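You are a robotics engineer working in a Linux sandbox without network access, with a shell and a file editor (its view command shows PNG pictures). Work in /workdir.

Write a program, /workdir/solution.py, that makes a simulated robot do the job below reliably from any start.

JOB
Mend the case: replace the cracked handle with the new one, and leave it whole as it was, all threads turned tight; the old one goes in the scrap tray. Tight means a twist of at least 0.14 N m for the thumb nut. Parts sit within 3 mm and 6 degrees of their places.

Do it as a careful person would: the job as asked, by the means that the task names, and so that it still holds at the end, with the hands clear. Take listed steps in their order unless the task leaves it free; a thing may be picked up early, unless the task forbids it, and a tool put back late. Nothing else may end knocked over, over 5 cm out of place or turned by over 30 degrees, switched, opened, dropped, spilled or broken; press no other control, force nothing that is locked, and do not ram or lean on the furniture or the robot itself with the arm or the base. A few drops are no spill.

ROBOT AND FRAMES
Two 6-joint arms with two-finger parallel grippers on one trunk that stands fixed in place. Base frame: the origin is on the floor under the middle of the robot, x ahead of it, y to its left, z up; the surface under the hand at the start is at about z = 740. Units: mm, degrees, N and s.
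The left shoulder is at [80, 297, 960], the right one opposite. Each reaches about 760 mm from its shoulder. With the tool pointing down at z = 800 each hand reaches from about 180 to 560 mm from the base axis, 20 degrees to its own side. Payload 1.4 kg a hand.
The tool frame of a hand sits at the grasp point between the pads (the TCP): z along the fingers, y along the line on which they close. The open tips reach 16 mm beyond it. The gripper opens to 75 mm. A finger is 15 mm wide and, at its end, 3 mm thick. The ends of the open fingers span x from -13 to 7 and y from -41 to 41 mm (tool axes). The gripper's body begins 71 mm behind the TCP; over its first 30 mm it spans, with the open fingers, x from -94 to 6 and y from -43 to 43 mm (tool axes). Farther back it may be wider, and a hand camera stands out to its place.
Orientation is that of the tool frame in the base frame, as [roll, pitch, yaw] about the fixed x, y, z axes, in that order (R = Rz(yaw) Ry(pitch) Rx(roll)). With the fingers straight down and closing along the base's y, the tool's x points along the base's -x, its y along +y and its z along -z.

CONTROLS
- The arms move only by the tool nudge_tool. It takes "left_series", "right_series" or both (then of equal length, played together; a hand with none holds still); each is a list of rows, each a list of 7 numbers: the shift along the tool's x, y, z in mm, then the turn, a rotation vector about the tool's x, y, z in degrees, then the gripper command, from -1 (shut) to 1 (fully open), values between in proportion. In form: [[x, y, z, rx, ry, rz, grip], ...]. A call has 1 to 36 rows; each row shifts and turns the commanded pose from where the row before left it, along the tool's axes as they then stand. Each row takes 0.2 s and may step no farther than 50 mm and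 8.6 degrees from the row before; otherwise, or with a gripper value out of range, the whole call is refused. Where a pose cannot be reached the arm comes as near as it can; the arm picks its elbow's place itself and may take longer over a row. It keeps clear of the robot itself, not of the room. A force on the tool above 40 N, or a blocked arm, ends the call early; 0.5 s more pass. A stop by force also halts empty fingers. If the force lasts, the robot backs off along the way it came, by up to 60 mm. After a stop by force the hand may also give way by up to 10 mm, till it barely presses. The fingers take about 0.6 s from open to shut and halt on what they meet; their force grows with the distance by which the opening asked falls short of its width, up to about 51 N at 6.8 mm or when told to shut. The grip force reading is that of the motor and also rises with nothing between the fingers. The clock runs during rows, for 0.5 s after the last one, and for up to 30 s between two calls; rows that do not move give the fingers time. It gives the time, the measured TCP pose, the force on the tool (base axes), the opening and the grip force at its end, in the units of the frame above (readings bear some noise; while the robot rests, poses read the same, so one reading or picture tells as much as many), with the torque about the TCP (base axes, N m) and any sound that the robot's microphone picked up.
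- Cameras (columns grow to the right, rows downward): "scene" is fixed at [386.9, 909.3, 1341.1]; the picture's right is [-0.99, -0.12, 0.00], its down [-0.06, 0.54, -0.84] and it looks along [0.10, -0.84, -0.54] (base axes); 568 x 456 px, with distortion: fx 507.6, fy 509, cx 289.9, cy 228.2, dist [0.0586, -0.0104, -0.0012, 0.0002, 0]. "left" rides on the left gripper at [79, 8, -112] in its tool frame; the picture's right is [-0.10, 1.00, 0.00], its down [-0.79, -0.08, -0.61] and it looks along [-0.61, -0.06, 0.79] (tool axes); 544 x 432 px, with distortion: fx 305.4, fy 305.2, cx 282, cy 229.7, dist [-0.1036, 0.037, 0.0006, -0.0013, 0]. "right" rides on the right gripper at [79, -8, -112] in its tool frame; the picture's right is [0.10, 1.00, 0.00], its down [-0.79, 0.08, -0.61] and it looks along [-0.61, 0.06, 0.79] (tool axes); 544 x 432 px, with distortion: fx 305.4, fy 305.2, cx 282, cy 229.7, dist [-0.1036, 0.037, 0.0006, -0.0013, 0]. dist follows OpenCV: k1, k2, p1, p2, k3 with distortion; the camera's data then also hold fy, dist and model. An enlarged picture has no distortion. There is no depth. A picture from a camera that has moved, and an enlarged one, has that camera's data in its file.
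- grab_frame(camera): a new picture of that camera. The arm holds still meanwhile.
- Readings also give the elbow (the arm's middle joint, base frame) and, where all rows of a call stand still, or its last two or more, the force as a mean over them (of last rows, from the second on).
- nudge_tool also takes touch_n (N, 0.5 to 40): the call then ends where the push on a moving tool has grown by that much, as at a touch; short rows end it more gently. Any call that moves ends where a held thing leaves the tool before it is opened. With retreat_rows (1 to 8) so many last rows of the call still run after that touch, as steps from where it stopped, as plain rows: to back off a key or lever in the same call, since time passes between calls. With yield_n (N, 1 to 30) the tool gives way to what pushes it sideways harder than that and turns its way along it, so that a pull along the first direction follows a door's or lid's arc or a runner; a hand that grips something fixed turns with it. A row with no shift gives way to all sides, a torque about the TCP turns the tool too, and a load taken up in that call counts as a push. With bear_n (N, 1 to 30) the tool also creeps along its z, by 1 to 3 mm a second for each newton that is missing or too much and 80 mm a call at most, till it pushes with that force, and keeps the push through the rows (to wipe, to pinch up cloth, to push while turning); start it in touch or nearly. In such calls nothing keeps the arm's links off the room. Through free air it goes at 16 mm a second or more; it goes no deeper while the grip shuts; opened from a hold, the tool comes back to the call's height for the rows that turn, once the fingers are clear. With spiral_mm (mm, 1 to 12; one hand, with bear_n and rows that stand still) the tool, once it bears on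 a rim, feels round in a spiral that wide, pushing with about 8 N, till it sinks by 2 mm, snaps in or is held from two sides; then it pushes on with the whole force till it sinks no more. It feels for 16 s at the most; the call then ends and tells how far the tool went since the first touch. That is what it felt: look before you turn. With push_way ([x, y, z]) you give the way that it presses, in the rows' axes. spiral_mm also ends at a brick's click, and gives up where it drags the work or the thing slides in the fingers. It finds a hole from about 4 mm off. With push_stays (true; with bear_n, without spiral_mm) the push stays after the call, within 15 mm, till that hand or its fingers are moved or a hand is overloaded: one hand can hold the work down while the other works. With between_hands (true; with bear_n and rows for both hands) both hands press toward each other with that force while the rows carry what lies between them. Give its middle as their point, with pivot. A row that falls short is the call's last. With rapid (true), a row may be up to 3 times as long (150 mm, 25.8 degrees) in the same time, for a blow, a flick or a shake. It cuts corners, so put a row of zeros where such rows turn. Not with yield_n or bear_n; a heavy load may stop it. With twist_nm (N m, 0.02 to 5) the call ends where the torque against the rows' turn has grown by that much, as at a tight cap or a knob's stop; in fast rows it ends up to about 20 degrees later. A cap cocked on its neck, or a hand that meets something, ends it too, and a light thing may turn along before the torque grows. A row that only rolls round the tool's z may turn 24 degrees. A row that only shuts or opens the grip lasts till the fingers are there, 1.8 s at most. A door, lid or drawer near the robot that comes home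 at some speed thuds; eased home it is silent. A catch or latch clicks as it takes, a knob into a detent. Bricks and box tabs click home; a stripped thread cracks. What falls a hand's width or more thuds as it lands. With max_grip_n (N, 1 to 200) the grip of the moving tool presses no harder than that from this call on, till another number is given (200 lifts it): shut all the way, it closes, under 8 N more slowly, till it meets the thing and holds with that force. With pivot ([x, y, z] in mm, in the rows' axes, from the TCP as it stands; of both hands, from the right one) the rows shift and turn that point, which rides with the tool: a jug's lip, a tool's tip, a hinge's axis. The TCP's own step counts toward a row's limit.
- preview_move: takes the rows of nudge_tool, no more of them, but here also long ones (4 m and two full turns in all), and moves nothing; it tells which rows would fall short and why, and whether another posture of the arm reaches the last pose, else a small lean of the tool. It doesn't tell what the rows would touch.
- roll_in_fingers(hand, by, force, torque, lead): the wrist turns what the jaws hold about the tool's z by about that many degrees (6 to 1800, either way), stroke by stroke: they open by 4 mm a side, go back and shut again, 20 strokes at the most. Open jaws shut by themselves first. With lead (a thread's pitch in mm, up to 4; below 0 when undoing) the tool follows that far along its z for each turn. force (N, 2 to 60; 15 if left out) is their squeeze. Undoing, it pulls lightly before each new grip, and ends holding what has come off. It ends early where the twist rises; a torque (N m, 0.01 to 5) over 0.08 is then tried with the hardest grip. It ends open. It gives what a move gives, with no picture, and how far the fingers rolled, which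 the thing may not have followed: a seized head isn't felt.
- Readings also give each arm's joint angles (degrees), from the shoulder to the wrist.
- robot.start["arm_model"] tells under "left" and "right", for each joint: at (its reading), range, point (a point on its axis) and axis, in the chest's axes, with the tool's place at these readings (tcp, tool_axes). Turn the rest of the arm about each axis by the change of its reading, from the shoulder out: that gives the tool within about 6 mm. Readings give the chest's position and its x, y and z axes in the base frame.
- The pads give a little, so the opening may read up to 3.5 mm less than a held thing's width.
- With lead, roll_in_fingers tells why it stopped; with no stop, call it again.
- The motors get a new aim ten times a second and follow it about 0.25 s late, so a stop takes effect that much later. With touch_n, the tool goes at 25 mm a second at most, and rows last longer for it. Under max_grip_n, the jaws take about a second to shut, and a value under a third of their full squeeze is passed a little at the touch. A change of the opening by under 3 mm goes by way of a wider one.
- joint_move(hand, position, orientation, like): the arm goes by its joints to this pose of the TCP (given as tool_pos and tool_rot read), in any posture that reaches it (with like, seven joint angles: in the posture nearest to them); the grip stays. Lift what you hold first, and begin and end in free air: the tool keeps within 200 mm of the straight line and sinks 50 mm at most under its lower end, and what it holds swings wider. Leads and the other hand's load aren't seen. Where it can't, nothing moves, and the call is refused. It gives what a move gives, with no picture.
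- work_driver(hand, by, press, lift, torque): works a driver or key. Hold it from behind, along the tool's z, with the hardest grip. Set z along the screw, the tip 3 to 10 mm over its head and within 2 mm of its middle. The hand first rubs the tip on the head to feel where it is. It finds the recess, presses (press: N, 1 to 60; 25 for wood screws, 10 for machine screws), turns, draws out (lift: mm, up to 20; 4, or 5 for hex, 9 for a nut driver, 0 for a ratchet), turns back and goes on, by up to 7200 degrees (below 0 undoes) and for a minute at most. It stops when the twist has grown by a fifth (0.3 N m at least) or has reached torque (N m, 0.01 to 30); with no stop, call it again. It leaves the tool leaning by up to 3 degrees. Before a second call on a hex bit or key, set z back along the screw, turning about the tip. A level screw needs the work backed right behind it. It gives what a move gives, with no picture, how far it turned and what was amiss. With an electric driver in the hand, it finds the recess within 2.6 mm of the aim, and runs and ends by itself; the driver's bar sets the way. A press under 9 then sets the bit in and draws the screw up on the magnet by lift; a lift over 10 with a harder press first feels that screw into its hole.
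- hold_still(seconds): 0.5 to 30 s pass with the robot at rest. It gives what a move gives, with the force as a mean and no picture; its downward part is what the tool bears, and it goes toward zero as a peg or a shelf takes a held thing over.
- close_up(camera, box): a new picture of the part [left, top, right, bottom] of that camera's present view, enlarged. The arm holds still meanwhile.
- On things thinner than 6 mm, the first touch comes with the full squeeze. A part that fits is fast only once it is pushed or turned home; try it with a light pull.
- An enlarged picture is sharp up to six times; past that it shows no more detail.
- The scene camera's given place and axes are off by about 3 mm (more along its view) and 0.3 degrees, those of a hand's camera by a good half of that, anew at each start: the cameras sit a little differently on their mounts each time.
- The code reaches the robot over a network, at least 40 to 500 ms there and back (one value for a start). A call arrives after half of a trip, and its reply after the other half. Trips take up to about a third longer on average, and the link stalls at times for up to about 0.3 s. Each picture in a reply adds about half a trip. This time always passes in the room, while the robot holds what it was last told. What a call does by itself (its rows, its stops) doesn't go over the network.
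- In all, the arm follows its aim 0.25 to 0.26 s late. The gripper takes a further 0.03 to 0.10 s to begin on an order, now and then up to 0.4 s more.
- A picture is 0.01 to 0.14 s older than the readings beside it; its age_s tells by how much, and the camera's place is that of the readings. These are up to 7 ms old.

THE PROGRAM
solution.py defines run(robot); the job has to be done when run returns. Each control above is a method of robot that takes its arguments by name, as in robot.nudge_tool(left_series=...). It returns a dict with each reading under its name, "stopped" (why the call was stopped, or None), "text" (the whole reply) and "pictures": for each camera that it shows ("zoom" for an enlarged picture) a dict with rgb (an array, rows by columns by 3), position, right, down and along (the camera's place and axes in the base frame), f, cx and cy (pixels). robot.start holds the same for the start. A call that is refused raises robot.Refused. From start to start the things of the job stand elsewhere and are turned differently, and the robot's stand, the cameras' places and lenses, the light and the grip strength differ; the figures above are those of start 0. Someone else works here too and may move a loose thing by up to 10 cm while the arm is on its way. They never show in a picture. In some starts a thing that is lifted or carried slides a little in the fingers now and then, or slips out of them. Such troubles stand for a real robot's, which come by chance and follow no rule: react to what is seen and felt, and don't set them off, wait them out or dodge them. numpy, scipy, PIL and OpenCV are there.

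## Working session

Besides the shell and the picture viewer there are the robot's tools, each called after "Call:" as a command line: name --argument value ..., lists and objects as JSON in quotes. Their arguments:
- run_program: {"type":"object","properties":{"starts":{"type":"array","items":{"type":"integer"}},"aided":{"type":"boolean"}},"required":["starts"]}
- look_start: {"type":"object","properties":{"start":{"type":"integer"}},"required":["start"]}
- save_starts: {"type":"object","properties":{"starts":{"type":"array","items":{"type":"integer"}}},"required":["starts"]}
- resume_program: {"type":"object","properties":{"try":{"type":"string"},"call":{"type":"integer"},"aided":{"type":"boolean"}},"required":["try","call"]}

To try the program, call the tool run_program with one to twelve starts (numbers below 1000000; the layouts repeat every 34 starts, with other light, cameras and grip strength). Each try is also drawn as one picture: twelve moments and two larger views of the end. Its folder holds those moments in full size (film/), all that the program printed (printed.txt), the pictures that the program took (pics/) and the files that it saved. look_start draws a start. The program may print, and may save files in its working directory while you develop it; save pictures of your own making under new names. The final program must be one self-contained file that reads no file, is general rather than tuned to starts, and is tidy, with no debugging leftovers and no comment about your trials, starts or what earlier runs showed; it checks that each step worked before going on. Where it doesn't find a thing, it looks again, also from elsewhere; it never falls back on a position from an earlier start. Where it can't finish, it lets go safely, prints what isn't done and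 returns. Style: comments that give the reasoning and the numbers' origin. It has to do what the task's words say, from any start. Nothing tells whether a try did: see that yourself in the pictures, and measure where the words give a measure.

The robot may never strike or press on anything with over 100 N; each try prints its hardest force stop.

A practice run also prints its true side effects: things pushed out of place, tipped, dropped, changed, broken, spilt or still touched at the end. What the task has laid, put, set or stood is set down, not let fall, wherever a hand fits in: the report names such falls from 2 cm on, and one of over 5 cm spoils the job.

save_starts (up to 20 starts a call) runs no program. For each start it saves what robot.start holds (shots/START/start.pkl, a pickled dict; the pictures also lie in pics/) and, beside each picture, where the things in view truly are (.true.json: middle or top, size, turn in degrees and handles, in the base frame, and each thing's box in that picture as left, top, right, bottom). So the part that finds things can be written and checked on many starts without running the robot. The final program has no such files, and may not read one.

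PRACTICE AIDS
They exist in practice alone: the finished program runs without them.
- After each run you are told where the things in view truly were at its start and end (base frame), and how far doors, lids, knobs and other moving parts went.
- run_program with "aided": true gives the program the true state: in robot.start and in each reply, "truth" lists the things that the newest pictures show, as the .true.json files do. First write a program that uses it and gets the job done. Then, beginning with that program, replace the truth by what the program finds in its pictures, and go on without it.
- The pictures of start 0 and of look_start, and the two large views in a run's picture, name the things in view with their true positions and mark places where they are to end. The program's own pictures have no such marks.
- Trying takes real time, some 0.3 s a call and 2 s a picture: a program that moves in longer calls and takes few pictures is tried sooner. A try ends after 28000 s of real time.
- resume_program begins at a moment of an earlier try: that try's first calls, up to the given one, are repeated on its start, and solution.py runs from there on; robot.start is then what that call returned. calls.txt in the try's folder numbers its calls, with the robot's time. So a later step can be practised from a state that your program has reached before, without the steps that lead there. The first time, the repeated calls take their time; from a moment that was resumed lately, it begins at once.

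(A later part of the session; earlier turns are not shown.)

```bash
cd /workdir && cat mk.sh && wc -l src/*.py && cat src/a_base.py src/b_view.py
```

```text
cd /workdir; cat src/a_base.py src/b_view.py src/c_hand.py src/d_hand.py src/e_job.py src/f_nut.py src/g_handle.py src/h_run.py $1 src/z_dev.py > solution.py; python -c "compile(open('solution.py').read(),'s','exec')"
  137 src/a_base.py
  316 src/b_view.py
   96 src/c_hand.py
  173 src/d_hand.py
   95 src/e_job.py
  352 src/f_nut.py
  243 src/g_handle.py
   57 src/h_run.py
   51 src/z_dev.py
 1520 total
from functools import reduce
from itertools import takewhile
from types import SimpleNamespace

import cv2
import numpy as np
from scipy.spatial.transform import Rotation

HANDS = ("left", "right")
SIDE = {"left": 1, "right": -1}          # sign of y on each hand's own side
TABLE_Z = 740.0
LID_Z = 838.8
STITCH_X, STITCH_Y = 70.8, 135.8
WALL_X, WALL_Y = 78.8, 143.8
WALL_SEAMS = (-25.6, -37.4, -89.8)
STUD_Y = 100.0
OPEN = 75.0
FOOT = 7.2
STUD_TOP = 13.0
LID_TOP = 0.8
TRAY_FLOOR, TRAY_RIM = 4.0, 30.0
BAR_Z, BAR_RADIUS = 40.0, 7.3
DOWN = np.diag([-1.0, 1.0, -1.0])        # fingers down, camera on the robot's side


def rot(rotvec_deg):
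    return cv2.Rodrigues(np.radians(np.asarray(rotvec_deg, float)))[0]


def rotvec(R):
    return Rotation.from_matrix(R).as_rotvec(degrees=True)


def frame(p=(0, 0, 0), R=None):
    T = np.eye(4)
    T[:3, 3] = p
    if R is not None:
        T[:3, :3] = R
    return T


def inv(T):
    return frame(-T[:3, :3].T @ T[:3, 3], T[:3, :3].T)


def apply(T, points):
    return np.asarray(points, float) @ T[:3, :3].T + T[:3, 3]


def displaced(T, d):
    """T shifted by d[:3] and turned by d[3:] about its own origin (outer axes)."""
    return frame(T[:3, 3] + d[:3], rot(d[3:]) @ T[:3, :3])


def shifted(T, vector):
    return frame(T[:3, 3] + vector, T[:3, :3])


def raised(T, mm):
    return shifted(T, [0, 0, mm])


def difference(A, B):
    """The d for which displaced(B, d) is A."""
    return np.r_[A[:3, 3] - B[:3, 3], rotvec(A[:3, :3] @ B[:3, :3].T)]


def yawed(deg):
    return rot([0, 0, deg])


def heading(T):
    return np.degrees(np.arctan2(T[1, 0], T[0, 0]))


def apart(A, B):
    return np.linalg.norm(A[:3, 3] - B[:3, 3])


def unit(v):
    return v / np.linalg.norm(v, axis=-1, keepdims=True)


class Arm:
    """Kinematics of one arm from robot.start, with a model of its errors."""
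    JOINTS = [0, 1, 3, 4, 5, 6]           # the third of the seven readings is a dummy
    ERROR_SD = np.r_[0.7, 0.7, 0.9, 2.0, 2.5, 3.5, 0.4, 0.4, 0.8, 2, 2, 2, 0.3, 0.3, 1.5, 1.5, 1.5, 0.4, 0.4]

    def __init__(self, start, hand):
        model, chest = start["arm_model"][hand], np.array(start["chest position"])
        self.at = np.array(model["at"])[self.JOINTS]
        self.axes = unit(np.array(model["axis"])[self.JOINTS])
        self.points = np.array(model["point"])[self.JOINTS] + chest
        self.limits = np.array(model["range"], float)[self.JOINTS]
        self.limits[2, 0] = 22.0              # the elbow is straight, and weak, at 14 degrees
        self.tool = frame(np.array(model["tcp"]) + chest,
                          Rotation.from_matrix(np.array(model["tool_axes"]).T).as_matrix())

    def forward(self, q):
        """Tool pose, and each joint's axis and point, at the joint angles q."""
        T, axes, points = np.eye(4), np.empty((6, 3)), np.empty((6, 3))
        for i, (axis, point) in enumerate(zip(self.axes, self.points)):
            axes[i], points[i] = T[:3, :3] @ axis, apply(T, point)
            R = rot(axis * (q[i] - self.at[i]))
            T = T @ frame(point - R @ point, R)
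        return T @ self.tool, axes, points

    def guess(self, T):
        """Rough joint angles for a pose with the fingers more or less down."""
        x, y = T[:2, 3] - self.points[0, :2]
        swing, heading = np.degrees([np.arctan2(y, x), np.arctan2(-T[0, 1], T[1, 1])])
        sense = np.sign(self.axes[0, 2])      # the arms are mirror images
        return np.array([sense * swing, 35, 85, 55, 90, sense * ((swing - heading + 180) % 360 - 180)])

    def inverse(self, T, q):
        """Joint angles for T near q, and how far (deg) they stay inside the limits."""
        weight = np.r_[1, 1, 1, 3.5, 3.5, 3.5]       # 1 degree moves the wrist by 3.5 mm
        q = np.array(q, float)
        for _ in range(30):
            now, axes, points = self.forward(q)
            miss = difference(T, now) * weight
            if np.linalg.norm(miss) < 0.05:
                return q, min((q - self.limits[:, 0]).min(), (self.limits[:, 1] - q).min())
            J = np.vstack([np.radians(np.cross(axes, now[:3, 3] - points)).T, axes.T]) * weight[:, None]
            step = np.linalg.solve(J.T @ J + 0.005 * np.eye(6), J.T @ miss)
            q += step * min(1.0, 20 / np.abs(step).max())
            q[2] = max(q[2], 16.0)
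        return q, -np.linalg.norm(miss)

    def true_pose(self, read, q, e):
        """Where the tool truly is when it reads `read`, given the error parameters e."""
        ideal, _, points = self.forward(q)
        lever = np.linalg.norm((points[4] - points[1:4])[:, :2], axis=1) / 300
        offsets = e[:6] + np.r_[0, e[6:9] * lever, 0, 0]
        T = read @ inv(ideal) @ self.forward(q + offsets)[0]
        stand = frame(points[0] + e[9:12], rot([e[12], e[13], 0])) @ frame(-points[0])
        return stand @ T @ frame(e[14:17], rot([e[17], e[18], 0]))


# ---------------------------------------------------------------- pictures

class View:
    """An undistorted picture with the pose of its camera (x right, y down, z along)."""

    def __init__(self, picture, pose):
        self.rgb = np.asarray(picture["rgb"], np.float32)
        self.f, self.centre = picture["f"], np.array([picture["cx"], picture["cy"]])
        self.pose = pose

    def project(self, points, pose=None):
        local = apply(inv(self.pose if pose is None else pose), points)
        return local[..., :2] / np.maximum(local[..., 2:], 1.0) * self.f + self.centre

    def inside(self, pixels, border=4):
        size = np.array(self.rgb.shape[1::-1])
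        return ((pixels > border) & (pixels < size - 1 - border)).all(-1)

    def sample(self, pixels, image=None, border=cv2.BORDER_REPLICATE):
        image = self.rgb if image is None else image
        flat = pixels.reshape(len(pixels), -1, 2).astype(np.float32)
        values = cv2.remap(image, flat, None, cv2.INTER_LINEAR, borderMode=border)
        return values.reshape(pixels.shape[:-1] + image.shape[2:])

    def on_level(self, pixels, z):
        """The points at height z that the pixels show."""
        flat = (np.asarray(pixels, float) - self.centre) / self.f
        rays = np.concatenate([flat, np.ones_like(flat[..., :1])], -1) @ self.pose[:3, :3].T
        return self.pose[:3, 3] + rays * (z - self.pose[2, 3]) / np.minimum(rays[..., 2:], -1e-3)


def camera_pose(picture):
    axes = np.array([picture["right"], picture["down"], picture["along"]]).T
    return frame(picture["position"], Rotation.from_matrix(axes).as_matrix())


# Colours are told by ratios, with room for each camera's cast and gain.
def green(rgb):
    return (rgb[..., 1] > 1.08 * rgb[..., 0]) & (rgb[..., 1] > rgb[..., 2])


def darkness(rgb):
    return -np.log(rgb.mean(-1) + 15)


def segments(corners, spacing):
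    """Cut a polyline into pieces about `spacing` long: their middles and half vectors."""
    middles, halves = [], []
    for a, b in zip(np.array(corners[:-1], float), np.array(corners[1:], float)):
        count = max(round(np.linalg.norm(b - a) / spacing), 1)
        middles += [a + (b - a) * (i + 0.5) / count for i in range(count)]
        halves += [(b - a) / count / 2] * count
    return np.array(middles), np.array(halves)


def step_edge(level, least):
    """In each row of `level`, where it falls most steeply, and whether by `least` or more."""
    fall = (level[:, :-12] + level[:, 3:-9] - level[:, 9:-3] - level[:, 12:]) / 2
    rows, peak = np.arange(len(level)), fall.argmax(1)
    near = level[rows[:, None], peak[:, None] + np.arange(13)]
    slope = np.clip(near[:, :-1] - near[:, 1:], 1e-6, None) ** 2
    return peak + slope @ np.arange(0.5, 12) / slope.sum(1), fall[rows, peak] > least


class Seams:
    """The case's stitched seams: pale thread on green leather, in the lid's frame."""

    def __init__(self):
        seams = []
        for s in (1, -1):
            seams.append(([s * STITCH_X, -124, 0], [s * STITCH_X, 124, 0], [0, 0, 1]))
            seams.append(([-59, s * STITCH_Y, 0], [59, s * STITCH_Y, 0], [0, 0, 1]))
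            for z in WALL_SEAMS:
                seams.append(([s * WALL_X, -130, z], [s * WALL_X, 130, z], [s, 0, 0]))
                seams.append(([-65, s * WALL_Y, z], [65, s * WALL_Y, z], [0, s, 0]))
        # Pieces of 10 mm bridge the gaps between the stitches.
        pieces = [segments(seam[:2], 10) for seam in seams]
        self.points, self.halves = (np.vstack(part) for part in zip(*pieces))
        self.normals = np.vstack([[seam[2]] * len(piece[0]) for seam, piece in zip(seams, pieces)])
        self.lid = self.points[self.normals[:, 2] > 0]

    def outline(self, eye, reach):
        seen = (unit(eye - self.points) * self.normals).sum(1) > 0.3
        if reach > 5:                         # the walls' seams lie close enough to be mixed up
            seen &= self.normals[:, 2] > 0
        return self.points[seen], self.halves[seen], np.cross(self.halves, self.normals)[seen]

    def candidates(self, view, around, span):
        """Where the lid's rectangle of seams may lie, from the thread seen in the picture."""
        ground = cv2.medianBlur(view.rgb.astype(np.uint8), 7).astype(np.float32)
        leather = (ground[..., 1] > 1.2 * ground[..., 0]) & (ground[..., 1] > 1.08 * ground[..., 2])
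        thread = leather & (view.rgb[..., 0] - ground[..., 0] > 0.4 * (ground[..., 0] + 20))
        image = np.minimum(cv2.GaussianBlur(thread.astype(np.float32), (0, 0), 2.5), 0.1)
        return search(view, image, self.lid, np.ones(len(self.lid)), around, span, np.arange(-30, 31, 3), 5)

    def bare(self, view, camera):
        """How many pieces of the lid's seams, seen from this camera, would lie on plain leather."""
        pixels = view.project(self.lid, camera)
        steps = np.arange(-5.0, 6)
        patch = view.sample(pixels[:, None] + np.stack(np.meshgrid(steps, steps), -1).reshape(-1, 2))
        red = patch[..., 0]                   # the thread is far redder than the leather
        plain = green(patch).all(1) & (red.max(1) - np.median(red, 1) < 0.3 * (np.median(red, 1) + 20))
        return (plain & view.inside(pixels)).sum()

    def locate(self, profile):
        before, middle, after = profile[:, :-12], profile[:, 6:-6], profile[:, 12:]
        ground = np.maximum(before[..., 0], after[..., 0])
        ridge = (middle[..., 0] - ground) / (ground + 20) * (green(before) & green(after))
        rows, peak = np.arange(len(profile)), ridge.argmax(1)
        near = profile[rows[:, None], peak[:, None] + np.arange(3, 10), 0] - ground[rows, peak, None]
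        near = np.clip(near, 1e-6, None)
        return peak + near @ np.arange(3, 10) / near.sum(1), ridge[rows, peak] > 0.25


class Fingers:
    """The outline of the open fingers' ends, in the tool's frame."""
    # Measured on pictures of the gripper: x, y outward from the pad, z.
    PAD = [(7, 0, 16), (-4.6, 0, 16), (-11.1, 0, 9), (-18.6, 0, 0), (-28.1, 0, -15)]
    BACK = [(6.8, 2.6, 13), (6.8, 6.1, -7)]

    def __init__(self):
        self.parts = []
        for s in (1, -1):
            for line, outward in ((self.PAD, [-1, -1, 1]), (self.BACK, [0, 1, 0])):
                points, halves = segments((np.array(line) + [0, OPEN / 2, 0]) * [1, s, 1], 2.5)
                self.parts.append((points, halves, np.tile(np.array(outward) * [1, s, 1], (len(points), 1))))

    def outline(self, eye, reach):
        return [np.vstack(part) for part in zip(*self.parts)]

    def locate(self, profile):
        return step_edge(darkness(profile), 0.25)


class Solids:
    """A thing made of convex parts (their corners), known by its colour against all else."""

    def __init__(self, parts, level, least, spacing):
        self.parts, self.level, self.least, self.spacing = parts, level, least, spacing

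    def outline(self, eye, reach):
        along = unit(np.vstack(self.parts).mean(0) - eye)
        axes = np.linalg.svd(along[None])[2][1:]

        def flat(points):
            return ((points - eye) @ axes.T / ((points - eye) @ along)[:, None] * 1000).astype(np.float32)

        rims = [part[cv2.convexHull(flat(part), returnPoints=False)[:, 0]] for part in self.parts]
        result = []
        for rim in rims:
            points, halves = segments(np.vstack([rim, rim[:1]]), self.spacing)
            # Pieces seen end on give no direction; those in front of another part, no edge.
            clear = np.linalg.norm(np.cross(halves, unit(points - eye)), axis=1) > 0.12 * self.spacing
            for other in rims:
                if other is not rim:
                    contour = flat(other)
                    clear &= np.array([cv2.pointPolygonTest(contour, p.tolist(), True) < -2 for p in flat(points)])
            result.append((points[clear], halves[clear], points[clear] - rim.mean(0)))
        return [np.vstack(part) for part in zip(*result)]

    def locate(self, profile):
        return step_edge(self.level(profile), self.least)


def ring(radius, z, count=24):
    angles = np.linspace(0, 2 * np.pi, count, endpoint=False)
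    return np.stack([radius * np.cos(angles), radius * np.sin(angles), np.full(count, z)], 1)


def brassiness(rgb):
    r, g, b = np.moveaxis(np.log(rgb + 6), -1, 0)
    return np.clip(np.minimum(r - b, 1.5 * (g - b)), 0, 0.9)


NUT_PROFILE = [(10.13, 0), (10.13, 10.3), (8.3, 12), (5, 13.4), (1, 14)]      # radius over the knurls, height
NUT = Solids([np.vstack([ring(r, z, 48) for r, z in NUT_PROFILE])], brassiness, 0.25, 2)


def brownness(rgb):
    """Either handle is redder than the teal table, the green lid and, by less, the floor."""
    return np.clip(np.log((rgb[..., 0] + 6) / (rgb[..., 1] + 6)), -0.4, 0.5)


def handle_parts():
    """A handle's feet and the pieces of its arch; x runs along it, z up from its underside."""
    sole = [(102 + x, y) for x, y, _ in ring(14, 0) if x > -1] + [(43, 11), (43, -11), (46, 14), (46, -14)]
    feet = [np.array([(s * x, y, z) for x, y in sole for z in (0.5, FOOT - 0.5)]) for s in (1, -1)]
    half = np.array([(52, 0, FOOT), (51, 0, 20), (46, 0, 31), (38, 0, 37.5), (27, 0, BAR_Z)])
    spine = np.vstack([half, half[::-1] * [-1, 1, 1]])
    hoops = [point + ring(BAR_RADIUS, 0, 16)[:, :2] @ [[0, 1, 0], np.cross([0, 1, 0], way)]
             for point, way in zip(spine, unit(np.gradient(spine, axis=0)))]
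    return feet + [np.vstack(pair) for pair in zip(hoops, hoops[1:])]


HANDLE = Solids(handle_parts(), brownness, 0.2, 5)


def redness(rgb):
    return np.clip(np.log((rgb[..., 0] + 6) / (rgb[..., 1] + 6)), 0, 1)


TRAY = Solids([np.vstack([ring(10, TRAY_RIM - 1, 12) + [130 * i, 47.5 * k, 0] for i in (1, -1) for k in (1, -1)]
                         + [[(136 * i, 53 * k, 0) for i in (1, -1) for k in (1, -1)]])], redness, 0.35, 10)

HANDLE_IN_TRAY = Solids(HANDLE.parts, lambda rgb: -redness(rgb), 0.3, 5)


def match(view, model, camera, reach):
    """Look up to `reach` pixels across the model's outline for where the picture shows it."""
    points, halves, outward = model.outline(camera[:3, 3], reach)
    pixels = view.project(points, camera)
    seen = view.inside(pixels)
    points, halves, outward, pixels = points[seen], halves[seen], outward[seen], pixels[seen]
    if len(points) == 0:
        return points, pixels, pixels
    run = view.project(points[:, None] + halves[:, None] * np.linspace(-1, 1, 15)[:, None], camera)
    across = unit(run[:, -1] - run[:, 0])[:, ::-1] * [-1, 1]
    across *= np.sign(((view.project(points + 0.1 * outward, camera) - pixels) * across).sum(1))[:, None]
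    steps = np.arange(-reach - 3, reach + 3.01, 0.5)
    index, good = model.locate(view.sample(run[:, :, None] + across[:, None, None] * steps[:, None]).mean(1))
    return points[good], (pixels + across * (steps[0] + 0.5 * index)[:, None])[good], across[good]


def fit(views, model, cameras, covariance, reaches, start=None, noise=0.4):
    """Fit parameters d, whose prior is 0 with this covariance, to the model's outline.

    cameras(d) gives each view's camera in the model's frame; `noise` is in pixels.
    Returns d, its covariance and the model's points that were found in their places.
    """
    information = np.linalg.inv(covariance)
    d = np.zeros(len(covariance)) if start is None else np.array(start, float)
    for reach in reaches:
        found = [match(view, model, camera, reach) for view, camera in zip(views, cameras(d))]

        def misses(change):
            return np.concatenate([((view.project(points, camera) - pixels) * across).sum(1)
                                   for view, camera, (points, pixels, across) in zip(views, cameras(change), found)])

        J = np.stack([misses(d + 0.01 * step) - misses(d) for step in np.eye(len(d))], 1) / 0.01
        for scale in np.geomspace(max(reach / 2, noise), 0.7 * noise, 6):
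            miss = misses(d)                  # outliers are weighted out ever more firmly
            weight = 1 / (1 + (miss / scale) ** 2) ** 2 / max(scale, noise) ** 2
            H = J.T @ (J * weight[:, None]) + information
            d = d - np.linalg.solve(H, J.T @ (weight * miss) + information @ d)
    return d, np.linalg.inv(H), np.vstack([points for points, _, _ in found])[np.abs(misses(d)) < 1.2 * noise]


def search(view, image, points, weights, around, span, turns, count=3):
    """Slide and turn weighted model points over a feature image; the best places (frames)."""
    shifts = np.arange(-span, span + 1, 4.0)
    grid = np.stack(np.meshgrid(shifts, shifts, [0.0], indexing="ij"), -1).reshape(-1, 3) + around[:3, 3]
    scores = np.stack([
        view.sample(view.project(grid[:, None] + points @ (yawed(turn) @ around[:3, :3]).T),
                    image, cv2.BORDER_CONSTANT) @ weights for turn in turns], 1)
    places = []
    for _ in range(count):
        where, turn = np.unravel_index(scores.argmax(), scores.shape)
        places.append(frame(grid[where], yawed(turns[turn]) @ around[:3, :3]))
        scores[np.linalg.norm(grid - grid[where], axis=1) < 15] = -np.inf
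    return places


def find_on_table(view, model, mask, inner, outer, around, span):
    """The best fit of a model standing on the table: its frame and the share of its outline found.

    The search wants the points `inner` on the colour mask, and the points `outer` off it.
    """
    image = cv2.GaussianBlur(mask.astype(np.float32), (0, 0), 1.5)
    weights = np.r_[np.full(len(inner), 1 / len(inner)), np.full(len(outer), -1 / len(outer))]
    places = search(view, image, np.vstack([inner, outer]), weights, around, span, np.arange(-90, 90, 6))
    place, share = max((refit_on_table(view, model, place, 8) for place in places), key=lambda result: result[1])
    # Cut off by the picture's edge, a long thing could lie anywhere along its length.
    whole = view.inside(view.project(apply(place, np.vstack(model.parts)))).all()
    return place, share if whole else min(share, 0.4)


def refit_on_table(view, model, place, mm):
    def moved(d):
        return displaced(place, np.r_[d[:2], 0, 0, 0, d[2]])

    reach = np.clip(2 * mm * view.f / apart(place, view.pose), 8, 40)
    d, _, found = fit([view], model, lambda d: [inv(moved(d)) @ view.pose], np.diag([mm, mm, mm / 2]) ** 2.0,
                      (reach, reach / 2, 4, 3), noise=1.3)
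    return moved(d), len(found) / len(model.outline((inv(moved(d)) @ view.pose)[:3, 3], 3)[0])


def find_tray(view, around):
    r, g, b = np.moveaxis(view.rgb, -1, 0)
    inner = np.array([(x, y, 20) for x in range(-125, 126, 50) for y in (-40, 0, 40)])
    outer = segments([(155, 72, 20), (-155, 72, 20), (-155, -72, 20), (155, -72, 20), (155, 72, 20)], 50)[0]
    return find_on_table(view, TRAY, (r > 1.6 * g) & (g < 1.35 * b), inner, outer, around, 160)


def find_handle(view, mask, around):
    inner = np.array([(x, 0, BAR_Z if abs(x) < 45 else FOOT) for x in (-110, -90, -75, -36, -18, 0, 18, 36, 75, 90, 110)])
    outer = np.array([(x, y, 0) for x in (-100, -75, 75, 100) for y in (-24, 24)] + [(-128, 0, 0), (128, 0, 0)])
    return find_on_table(view, HANDLE, mask, inner, outer, around, 200)


def find_new_handle(view, around):
    r, g, b = np.moveaxis(view.rgb, -1, 0)
    return find_handle(view, (r > 1.35 * g) & (g > 1.2 * b), around)


def find_old_handle(view, around):
    r, g, b = np.moveaxis(view.rgb, -1, 0)
    return find_handle(view, (r > g) & (r < 1.6 * g) & (g < 1.3 * b) & (g < np.median(g)), around)


def brass_spots(view, around):
    """Places on the level of `around` where a nut may stand, the likeliest first."""
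    image = cv2.GaussianBlur(((brassiness(view.rgb) > 0.5) & (brownness(view.rgb) < 0.45)).astype(np.float32), (0, 0), 2)
    points, weights = np.vstack([ring(6, 12, 8), ring(20, 7, 16)]), np.r_[np.full(8, 2.0), np.full(16, -1.0)]
    return search(view, image, points, weights, around, 140, [0], 4)
```

```bash
cd /workdir && cat src/c_hand.py src/d_hand.py src/e_job.py
```

```text
# ---------------------------------------------------------------- where the hands are

class Tracker:
    """Kalman filter for the case's place (x, y, yaw) and both arms' error parameters.

    The arms' readings are off by millimetres and degrees, but every picture of the
    case's seams tells where the camera truly is.  All that follows is relative to the
    case, so an error common to the case and both arms does no harm.
    """
    PLAY_SD = np.r_[0.7, 0.7, 0.7, 0.25, 0.25, 0.25]     # what the error model leaves over
    SEAMS = Seams()

    def __init__(self, start):
        self.arms = {hand: Arm(start, hand) for hand in HANDS}
        n = len(Arm.ERROR_SD)
        self.part = {"left": slice(3, 3 + n), "right": slice(3 + n, 3 + 2 * n)}
        self.x = np.r_[450.0, 50, 0, np.zeros(2 * n)]     # the middle of the workspace
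        self.P = np.diag(np.r_[0, 0, 0, Arm.ERROR_SD, Arm.ERROR_SD] ** 2)
        self.play = {hand: np.zeros(6) for hand in HANDS}
        self.found = False

    def case(self, x=None):
        x = self.x if x is None else x
        return frame([x[0], x[1], LID_Z], yawed(x[2]))

    def loosen(self, mm, degrees):
        self.P[:3, :3] += np.diag([mm ** 2, mm ** 2, degrees ** 2])

    def tool(self, hand, read, q):
        return displaced(self.arms[hand].true_pose(read, q, self.x[self.part[hand]]), self.play[hand])

    def expect(self, hand, play):
        """The camera's expected pose in the case's frame, its Jacobian and its covariance."""
        read, q, part = hand.read, hand.q, self.part[hand.name]

        def camera(x, offset):
            return inv(self.case(x)) @ displaced(hand.arm.true_pose(read, q, x[part]), offset) @ hand.mount

        still, steps = np.zeros(6), 0.01 * np.eye(len(self.x))
        prior, J = camera(self.x, still), np.zeros((6, len(self.x)))
        for i in np.r_[0:3, part]:
            J[:, i] = difference(camera(self.x + steps[i], still), prior) / 0.01
        G = np.stack([difference(camera(self.x, 0.01 * step), prior) / 0.01 for step in np.eye(6)], 1)
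        return prior, J, J @ self.P @ J.T + G * (play * self.PLAY_SD) ** 2 @ G.T

    def measure(self, hand, view, slack, play, reaches, place=None):
        """What a picture would teach if the case had been shifted by about `slack` mm.

        The fit starts from the expected place of the case or from the one given.  The
        result counts the pieces of seam found (0 for an unsound fit) and holds the new state.
        """
        x, P = self.x, self.P
        self.x, self.P = x.copy(), P.copy()
        self.loosen(slack, slack / 4)
        if slack > 20:
            self.x[:3] = *place[:2, 3], rotvec(place[:3, :3])[2]
        prior, J, S = self.expect(hand, play)
        start = None if place is None else difference(inv(place) @ view.pose, prior)
        d, after, found = fit([view], self.SEAMS, lambda d: [displaced(prior, d)], S, reaches, start)
        gain = self.P @ J.T @ np.linalg.inv(S)
        state = self.x + gain @ d, self.P - gain @ (S - after) @ gain.T
        self.x, self.P = x, P
        camera, lid = displaced(prior, d), found[found[:, 2] == 0]
        # Handle and fingers hide some of the seams, but bare leather in their place is a wrong fit.
        bare = self.SEAMS.bare(view, camera)
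        sound = len(lid) >= max(8, 3 * bare) and d @ np.linalg.solve(S, d) < 40
        # One seam can confirm an old place; a new one takes seams that run both ways.
        long_ones = (np.abs(lid[:, 0]) == STITCH_X).sum()
        both_ways = min(long_ones, len(lid) - long_ones) >= 3
        sound &= both_ways or (slack == 0 and place is None)
        return SimpleNamespace(count=(len(found) - bare) * sound, bare=bare, both_ways=both_ways, camera=camera, state=state)

    def update(self, hand, view, touching, search):
        """Learn from a picture, by the mildest assumption that fits; how many ways the seams seen ran."""
        play, fits = 5 if touching else 1, []          # an arm that pushes or pulls bends unread
        if hand.ready:
            fits = [self.measure(hand, view, slack, max(play, 1 + slack / 2), reaches) for slack, reaches in
                    ((0, (8, 4, 2)), (0, (20, 8, 4, 2)), (3, (20, 8, 4, 2)), (8, (45, 20, 8, 4, 2)))]
        in_view = view.inside(view.project(apply(self.case(), self.SEAMS.lid))).sum()
        if not any(f.count and f.both_ways for f in fits) and (in_view >= 20 or search):
            anew = [self.measure(hand, view, slack, play, (12, 6, 3, 2), place)
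                    for place in self.SEAMS.candidates(view, self.case(), 160) for slack in (0, 60)[not self.found:]]
            fits += [f for f in anew if f.count >= 30]
        best = fits and reduce(lambda a, b: b if b.count > 1.1 * a.count + 1 else a, fits)
        if not best or not best.count:
            trace("   seams NONE", [int(f.bare) for f in fits])
            return 0
        self.x, self.P = best.state
        view.pose = self.case() @ best.camera
        modelled = hand.arm.true_pose(hand.read, hand.q, self.x[self.part[hand.name]])
        self.play[hand.name] = difference(view.pose @ inv(hand.mount), modelled)
        self.found = True
        trace("   seams", best.count, best.both_ways, [int(f.count) for f in fits], best.bare, self.x[:3], self.play[hand.name])
        return 1 + best.both_ways


class Trouble(Exception):
    """A step could not be done; the text says which."""


class Lost(Trouble):
    """A thing is not where it was expected, and has to be looked for."""


class Hand:
    """One arm, moved in true coordinates as the tracker knows them."""

    def __init__(self, bench, name):
        self.bench, self.tracker, self.name, self.side = bench, bench.tracker, name, SIDE[name]
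        self.arm = self.tracker.arms[name]
        self.opening = OPEN
        self.refresh()
        self.aim = self.read                  # the commanded pose, as the arm would read it
        self.mount = self.stated_mount = inv(self.read) @ camera_pose(bench.readings["pictures"][name])
        self.lens = {key: bench.readings["pictures"][name][key] for key in ("f", "cx", "cy")}
        self.stopped = ""                     # why the last move ended early
        self.calibrated = self.ready = False  # has it seen its own fingers, and the case?

    def reading(self, what):
        return self.bench.readings[f"{self.name}_{what}"]

    def refresh(self):
        turn = Rotation.from_euler("xyz", self.reading("tool_rot"), degrees=True)
        self.read = frame(self.reading("tool_pos"), turn.as_matrix())

    @property
    def q(self):
        return np.array(self.reading("joint angles"))[Arm.JOINTS]

    @property
    def pose(self):
        return self.tracker.tool(self.name, self.read, self.q)

    @property
    def gap(self):
        return self.reading("finger_gap")

    def to_read(self, target):
        """What the arm has to read for the tool to be truly at target, and its margin there."""
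        read, q = displaced(target, difference(self.read, self.pose)), self.arm.guess(target)
        for _ in range(3):
            q, margin = self.arm.inverse(read, q)
            if margin < -30:
                break
            read = displaced(read, difference(target, self.tracker.tool(self.name, read, q)))
        return read, margin

    def margin(self, *targets):
        return min(self.to_read(target)[1] for target in targets)

    def within_reach(self, target):
        """The target, drawn back toward the shoulder if the arm does not reach it."""
        inward = unit(np.r_[self.arm.points[0, :2] - target[:2, 3], 0])
        for back in range(0, 200, 10):
            near = shifted(target, inward * back)
            if self.margin(near) > 2:
                break
        return near

    def row(self, step=np.zeros(6)):
        return [*map(float, step), 2 * self.opening / OPEN - 1]

    def rows(self, reads, mm, degrees):
        """Rows that lead the command through these poses in steps of at most this size."""
        rows, now = [], self.aim
        for goal in reads:
            d = difference(goal, now)
            count = int(max(np.linalg.norm(d[:3]) / mm, np.linalg.norm(d[3:]) / degrees)) + 1
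            for _ in range(count):
                rows.append(self.row((d.reshape(2, 3) / count @ now[:3, :3]).ravel()))
                now = displaced(now, d / count)
        return rows

    def play(self, rows, **options):
        """Run rows; True if all of them ran."""
        for first in range(0, len(rows), 36):
            reply = self.bench.call("nudge_tool", **{f"{self.name}_series": rows[first:first + 36]}, **options)
            self.stopped = reply["stopped"] or ""
            if self.stopped or "out of reach" in reply["text"]:
                self.aim = self.read          # the command now starts from where the arm got to
                return False
            for row in rows[first:first + 36]:
                self.aim = self.aim @ frame(row[:3], rot(row[3:6]))
        return True

    def move(self, *targets, mm=30, degrees=8, **options):
        return self.play(self.rows([self.to_read(target)[0] for target in targets], mm, degrees), **options)

    def fly(self, *targets, **options):
        """A move through free air, whose end also tells how far the arm rests off its command."""
        done = self.move(*targets, **options)
        self.aim = displaced(self.aim, 0.5 * difference(self.read, self.aim))
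        return done

    def glide(self, *targets, mm=12, degrees=8, **options):
        """A short move that allows for how far the arm now hangs off its command."""
        offset = np.r_[difference(self.aim, self.read)[:3], 0, 0, 0]
        return self.play(self.rows([displaced(self.to_read(T)[0], offset) for T in targets], mm, degrees), **options)

    def travel(self, target):
        """A long move high over the table, by way of the joints so that the wrist turns the open way."""
        read = self.to_read(target)[0]
        q = self.arm.inverse(read, self.arm.guess(read))[0]
        count = int(np.abs(q - self.q).max() / 25) + 1
        reads = [self.arm.forward(self.q + (q - self.q) * k / count)[0] for k in range(1, count)]
        for between in reads:
            between[2, 3] = max(between[2, 3], min(self.read[2, 3], read[2, 3]))
        if not self.play(self.rows(reads + [read], 40, 8)):
            self.move(target)
        self.aim = displaced(self.aim, 0.5 * difference(self.read, self.aim))

    def land(self, target, mm=(1.2, 1.2, 1.2), tries=6):
        """Nudge the tool, against the joints' friction, till it rests at the target."""
        for _ in range(tries):
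            miss = difference(target, self.pose)
            if (np.abs(miss[:3]) < mm).all():
                return True
            if np.linalg.norm(self.aim[:3, 3] - self.read[:3, 3]) > 12:
                break                         # friction holds it back by less: it has met something
            self.play(self.rows([displaced(self.aim, 0.7 * miss)], 10, 4) + [self.row()])
        return False

    def shift(self, vector, mm=10, **options):
        return self.play(self.rows([shifted(self.aim, vector)], mm, 4), **options)

    def lower(self, most):
        """Go down by steps till the hand stays behind its command: what it holds then stands."""
        for _ in range(int(most / 7) + 1):
            self.shift([0, 0, -7], mm=4)
            if self.read[2, 3] - self.aim[2, 3] > 9:      # friction alone holds it back by less
                break

    def grip(self, opening, **options):
        self.opening = opening
        self.play([self.row()], **options)
        return self.gap

    def picture(self, box=(0, 0, 544, 432)):
        picture = self.bench.call("close_up", camera=self.name, box=[int(v) for v in box])["pictures"]["zoom"]
        # The arm settles by a few mm after a move; the picture's data hold the newest reading.
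        self.read = camera_pose(picture) @ inv(self.stated_mount)
        return View(picture, self.pose @ self.mount)

    def zoom(self, centre, radius):
        """An enlarged picture of a ball in the room."""
        x, y, z = apply(inv(self.pose @ self.mount), centre)
        lens = self.lens
        half = np.clip(lens["f"] * radius / z, 46, 215)       # pictures stay sharp up to six times
        u = np.clip(lens["cx"] + lens["f"] * x / z, 1.25 * half, 544 - 1.25 * half)
        v = np.clip(lens["cy"] + lens["f"] * y / z, half, 432 - half)
        return self.picture((u - 1.25 * half, v - half, u + 1.25 * half, v + half))

    def calibrate(self):
        """Find the camera's place on the gripper, up to 4 mm off, from the open fingers' outline."""
        view = self.picture((150, 130, 410, 338))
        d, _, found = fit([view], Fingers(), lambda d: [displaced(self.mount, np.r_[d, 0, 0, 0])],
                          np.eye(3) * 6, (20, 8, 3), noise=0.8)
        if min((found[:, 1] > 0).sum(), (found[:, 1] < 0).sum()) < 14:
            return False
        self.mount = displaced(self.mount, np.r_[d, 0, 0, 0])
        return True

    def look(self, touching=False, search=False):
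        """Take a picture and learn from the case's seams; its .seams tells in how many directions they ran."""
        view = self.picture()
        view.seams = self.tracker.update(self, view, touching, search)
        return view


# ---------------------------------------------------------------- the workbench

def leaning(yaw, tilt):
    """Fingers down, facing `yaw`, then tipped forward about the line on which they close."""
    return yawed(yaw) @ rot([0, -tilt, 0]) @ DOWN


class Bench:
    """The robot with its two hands, and the case as they see it."""

    def __init__(self, robot):
        self.robot, self.readings = robot, dict(robot.start)
        self.tracker = Tracker(robot.start)
        self.left, self.right = Hand(self, "left"), Hand(self, "right")

    def call(self, control, **arguments):
        reply = getattr(self.robot, control)(**arguments)
        self.readings.update(reply)
        for hand in (self.left, self.right):
            if f"{hand.name}_tool_pos" in reply:
                hand.refresh()
        return reply

    def on_case(self, x, y, z):
        return self.tracker.case() @ frame([x, y, z])

    def other(self, hand):
        return self.right if hand is self.left else self.left

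    def rise(self, hand):
        """Straight up, till the fingertips are well above a handle on the lid."""
        pose = hand.pose
        lack = LID_Z + 85 - pose[2, 3]
        if lack > 5:
            hand.fly(raised(pose, min(20, lack)), hand.within_reach(raised(pose, lack)))

    def park(self, hand):
        """Take a hand to its own side, clear of the other one."""
        rest = frame([260, 300 * hand.side, 1000], DOWN)
        if apart(hand.pose, rest) > 30:
            self.rise(hand)
            hand.travel(rest)

    def go(self, hand, target):
        """Bring a hand to a pose above everything on the table, with the other one out of the way."""
        self.park(self.other(hand))
        self.rise(hand)
        hand.travel(hand.within_reach(target))

    def survey(self, hand):
        """Let a hand find the case and its own fingers, from as many places as it takes."""
        hand.opening = hand.opening and OPEN
        for x, y, z, tilt in ((335, 70, 1050, 20), (380, 0, 1020, 15), (350, 200, 1050, 20), (270, 50, 1030, 10)):
            self.go(hand, frame([x, y * hand.side, z], leaning(0, tilt)))
            hand.calibrated = hand.calibrated or hand.calibrate()
            if hand.calibrated and hand.look(search=True).seams == 2:
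                hand.ready = True
                return
        raise Trouble(f"the {hand.name} hand's camera did not find the case")

    def prepare(self, hand):
        if not hand.ready:
            self.survey(hand)

    def seek(self, hand, finder, around, looks=6):
        """Find a thing that stands on the level of `around`, from one place after another; or None."""
        self.prepare(hand)
        hand.opening = hand.opening and OPEN
        aside = [(0, 0), (-90, 0), (70, 0), (0, 110), (0, -110), (-150, 0)][:looks]
        guess, level = around, around[2, 3]
        while aside or guess is not around:
            # From here the camera sees the table from 210 mm before the point to 200 mm beyond it.
            point = guess[:2, 3] if guess is not around else around[:2, 3] + aside.pop(0)
            x, y = point - hand.arm.points[0, :2]
            yaw = np.degrees(np.arctan2(y, x)) / 2
            self.go(hand, frame([*point, 1020], yawed(yaw)) @ frame([-min(110, x - 130), 0, 0], leaning(0, 5)))
            place, share = finder(hand.look(), frame([*point, level]))
            trace(">> seek", finder.__name__, place[:3, 3], heading(place), share)
            if share > 0.5:
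                return place
            guess = place if share > 0.25 and guess is around else around
        return None

    def withdraw(self):
        """Set down whatever is held, let go and take both hands away."""
        for hand in (self.left, self.right):
            if hand.opening == 0:
                if hand.gap > 5:
                    hand.lower(hand.pose[2, 3] - TABLE_Z)
                hand.grip(40)
            self.rise(hand)
        self.park(self.left)
        self.park(self.right)
```

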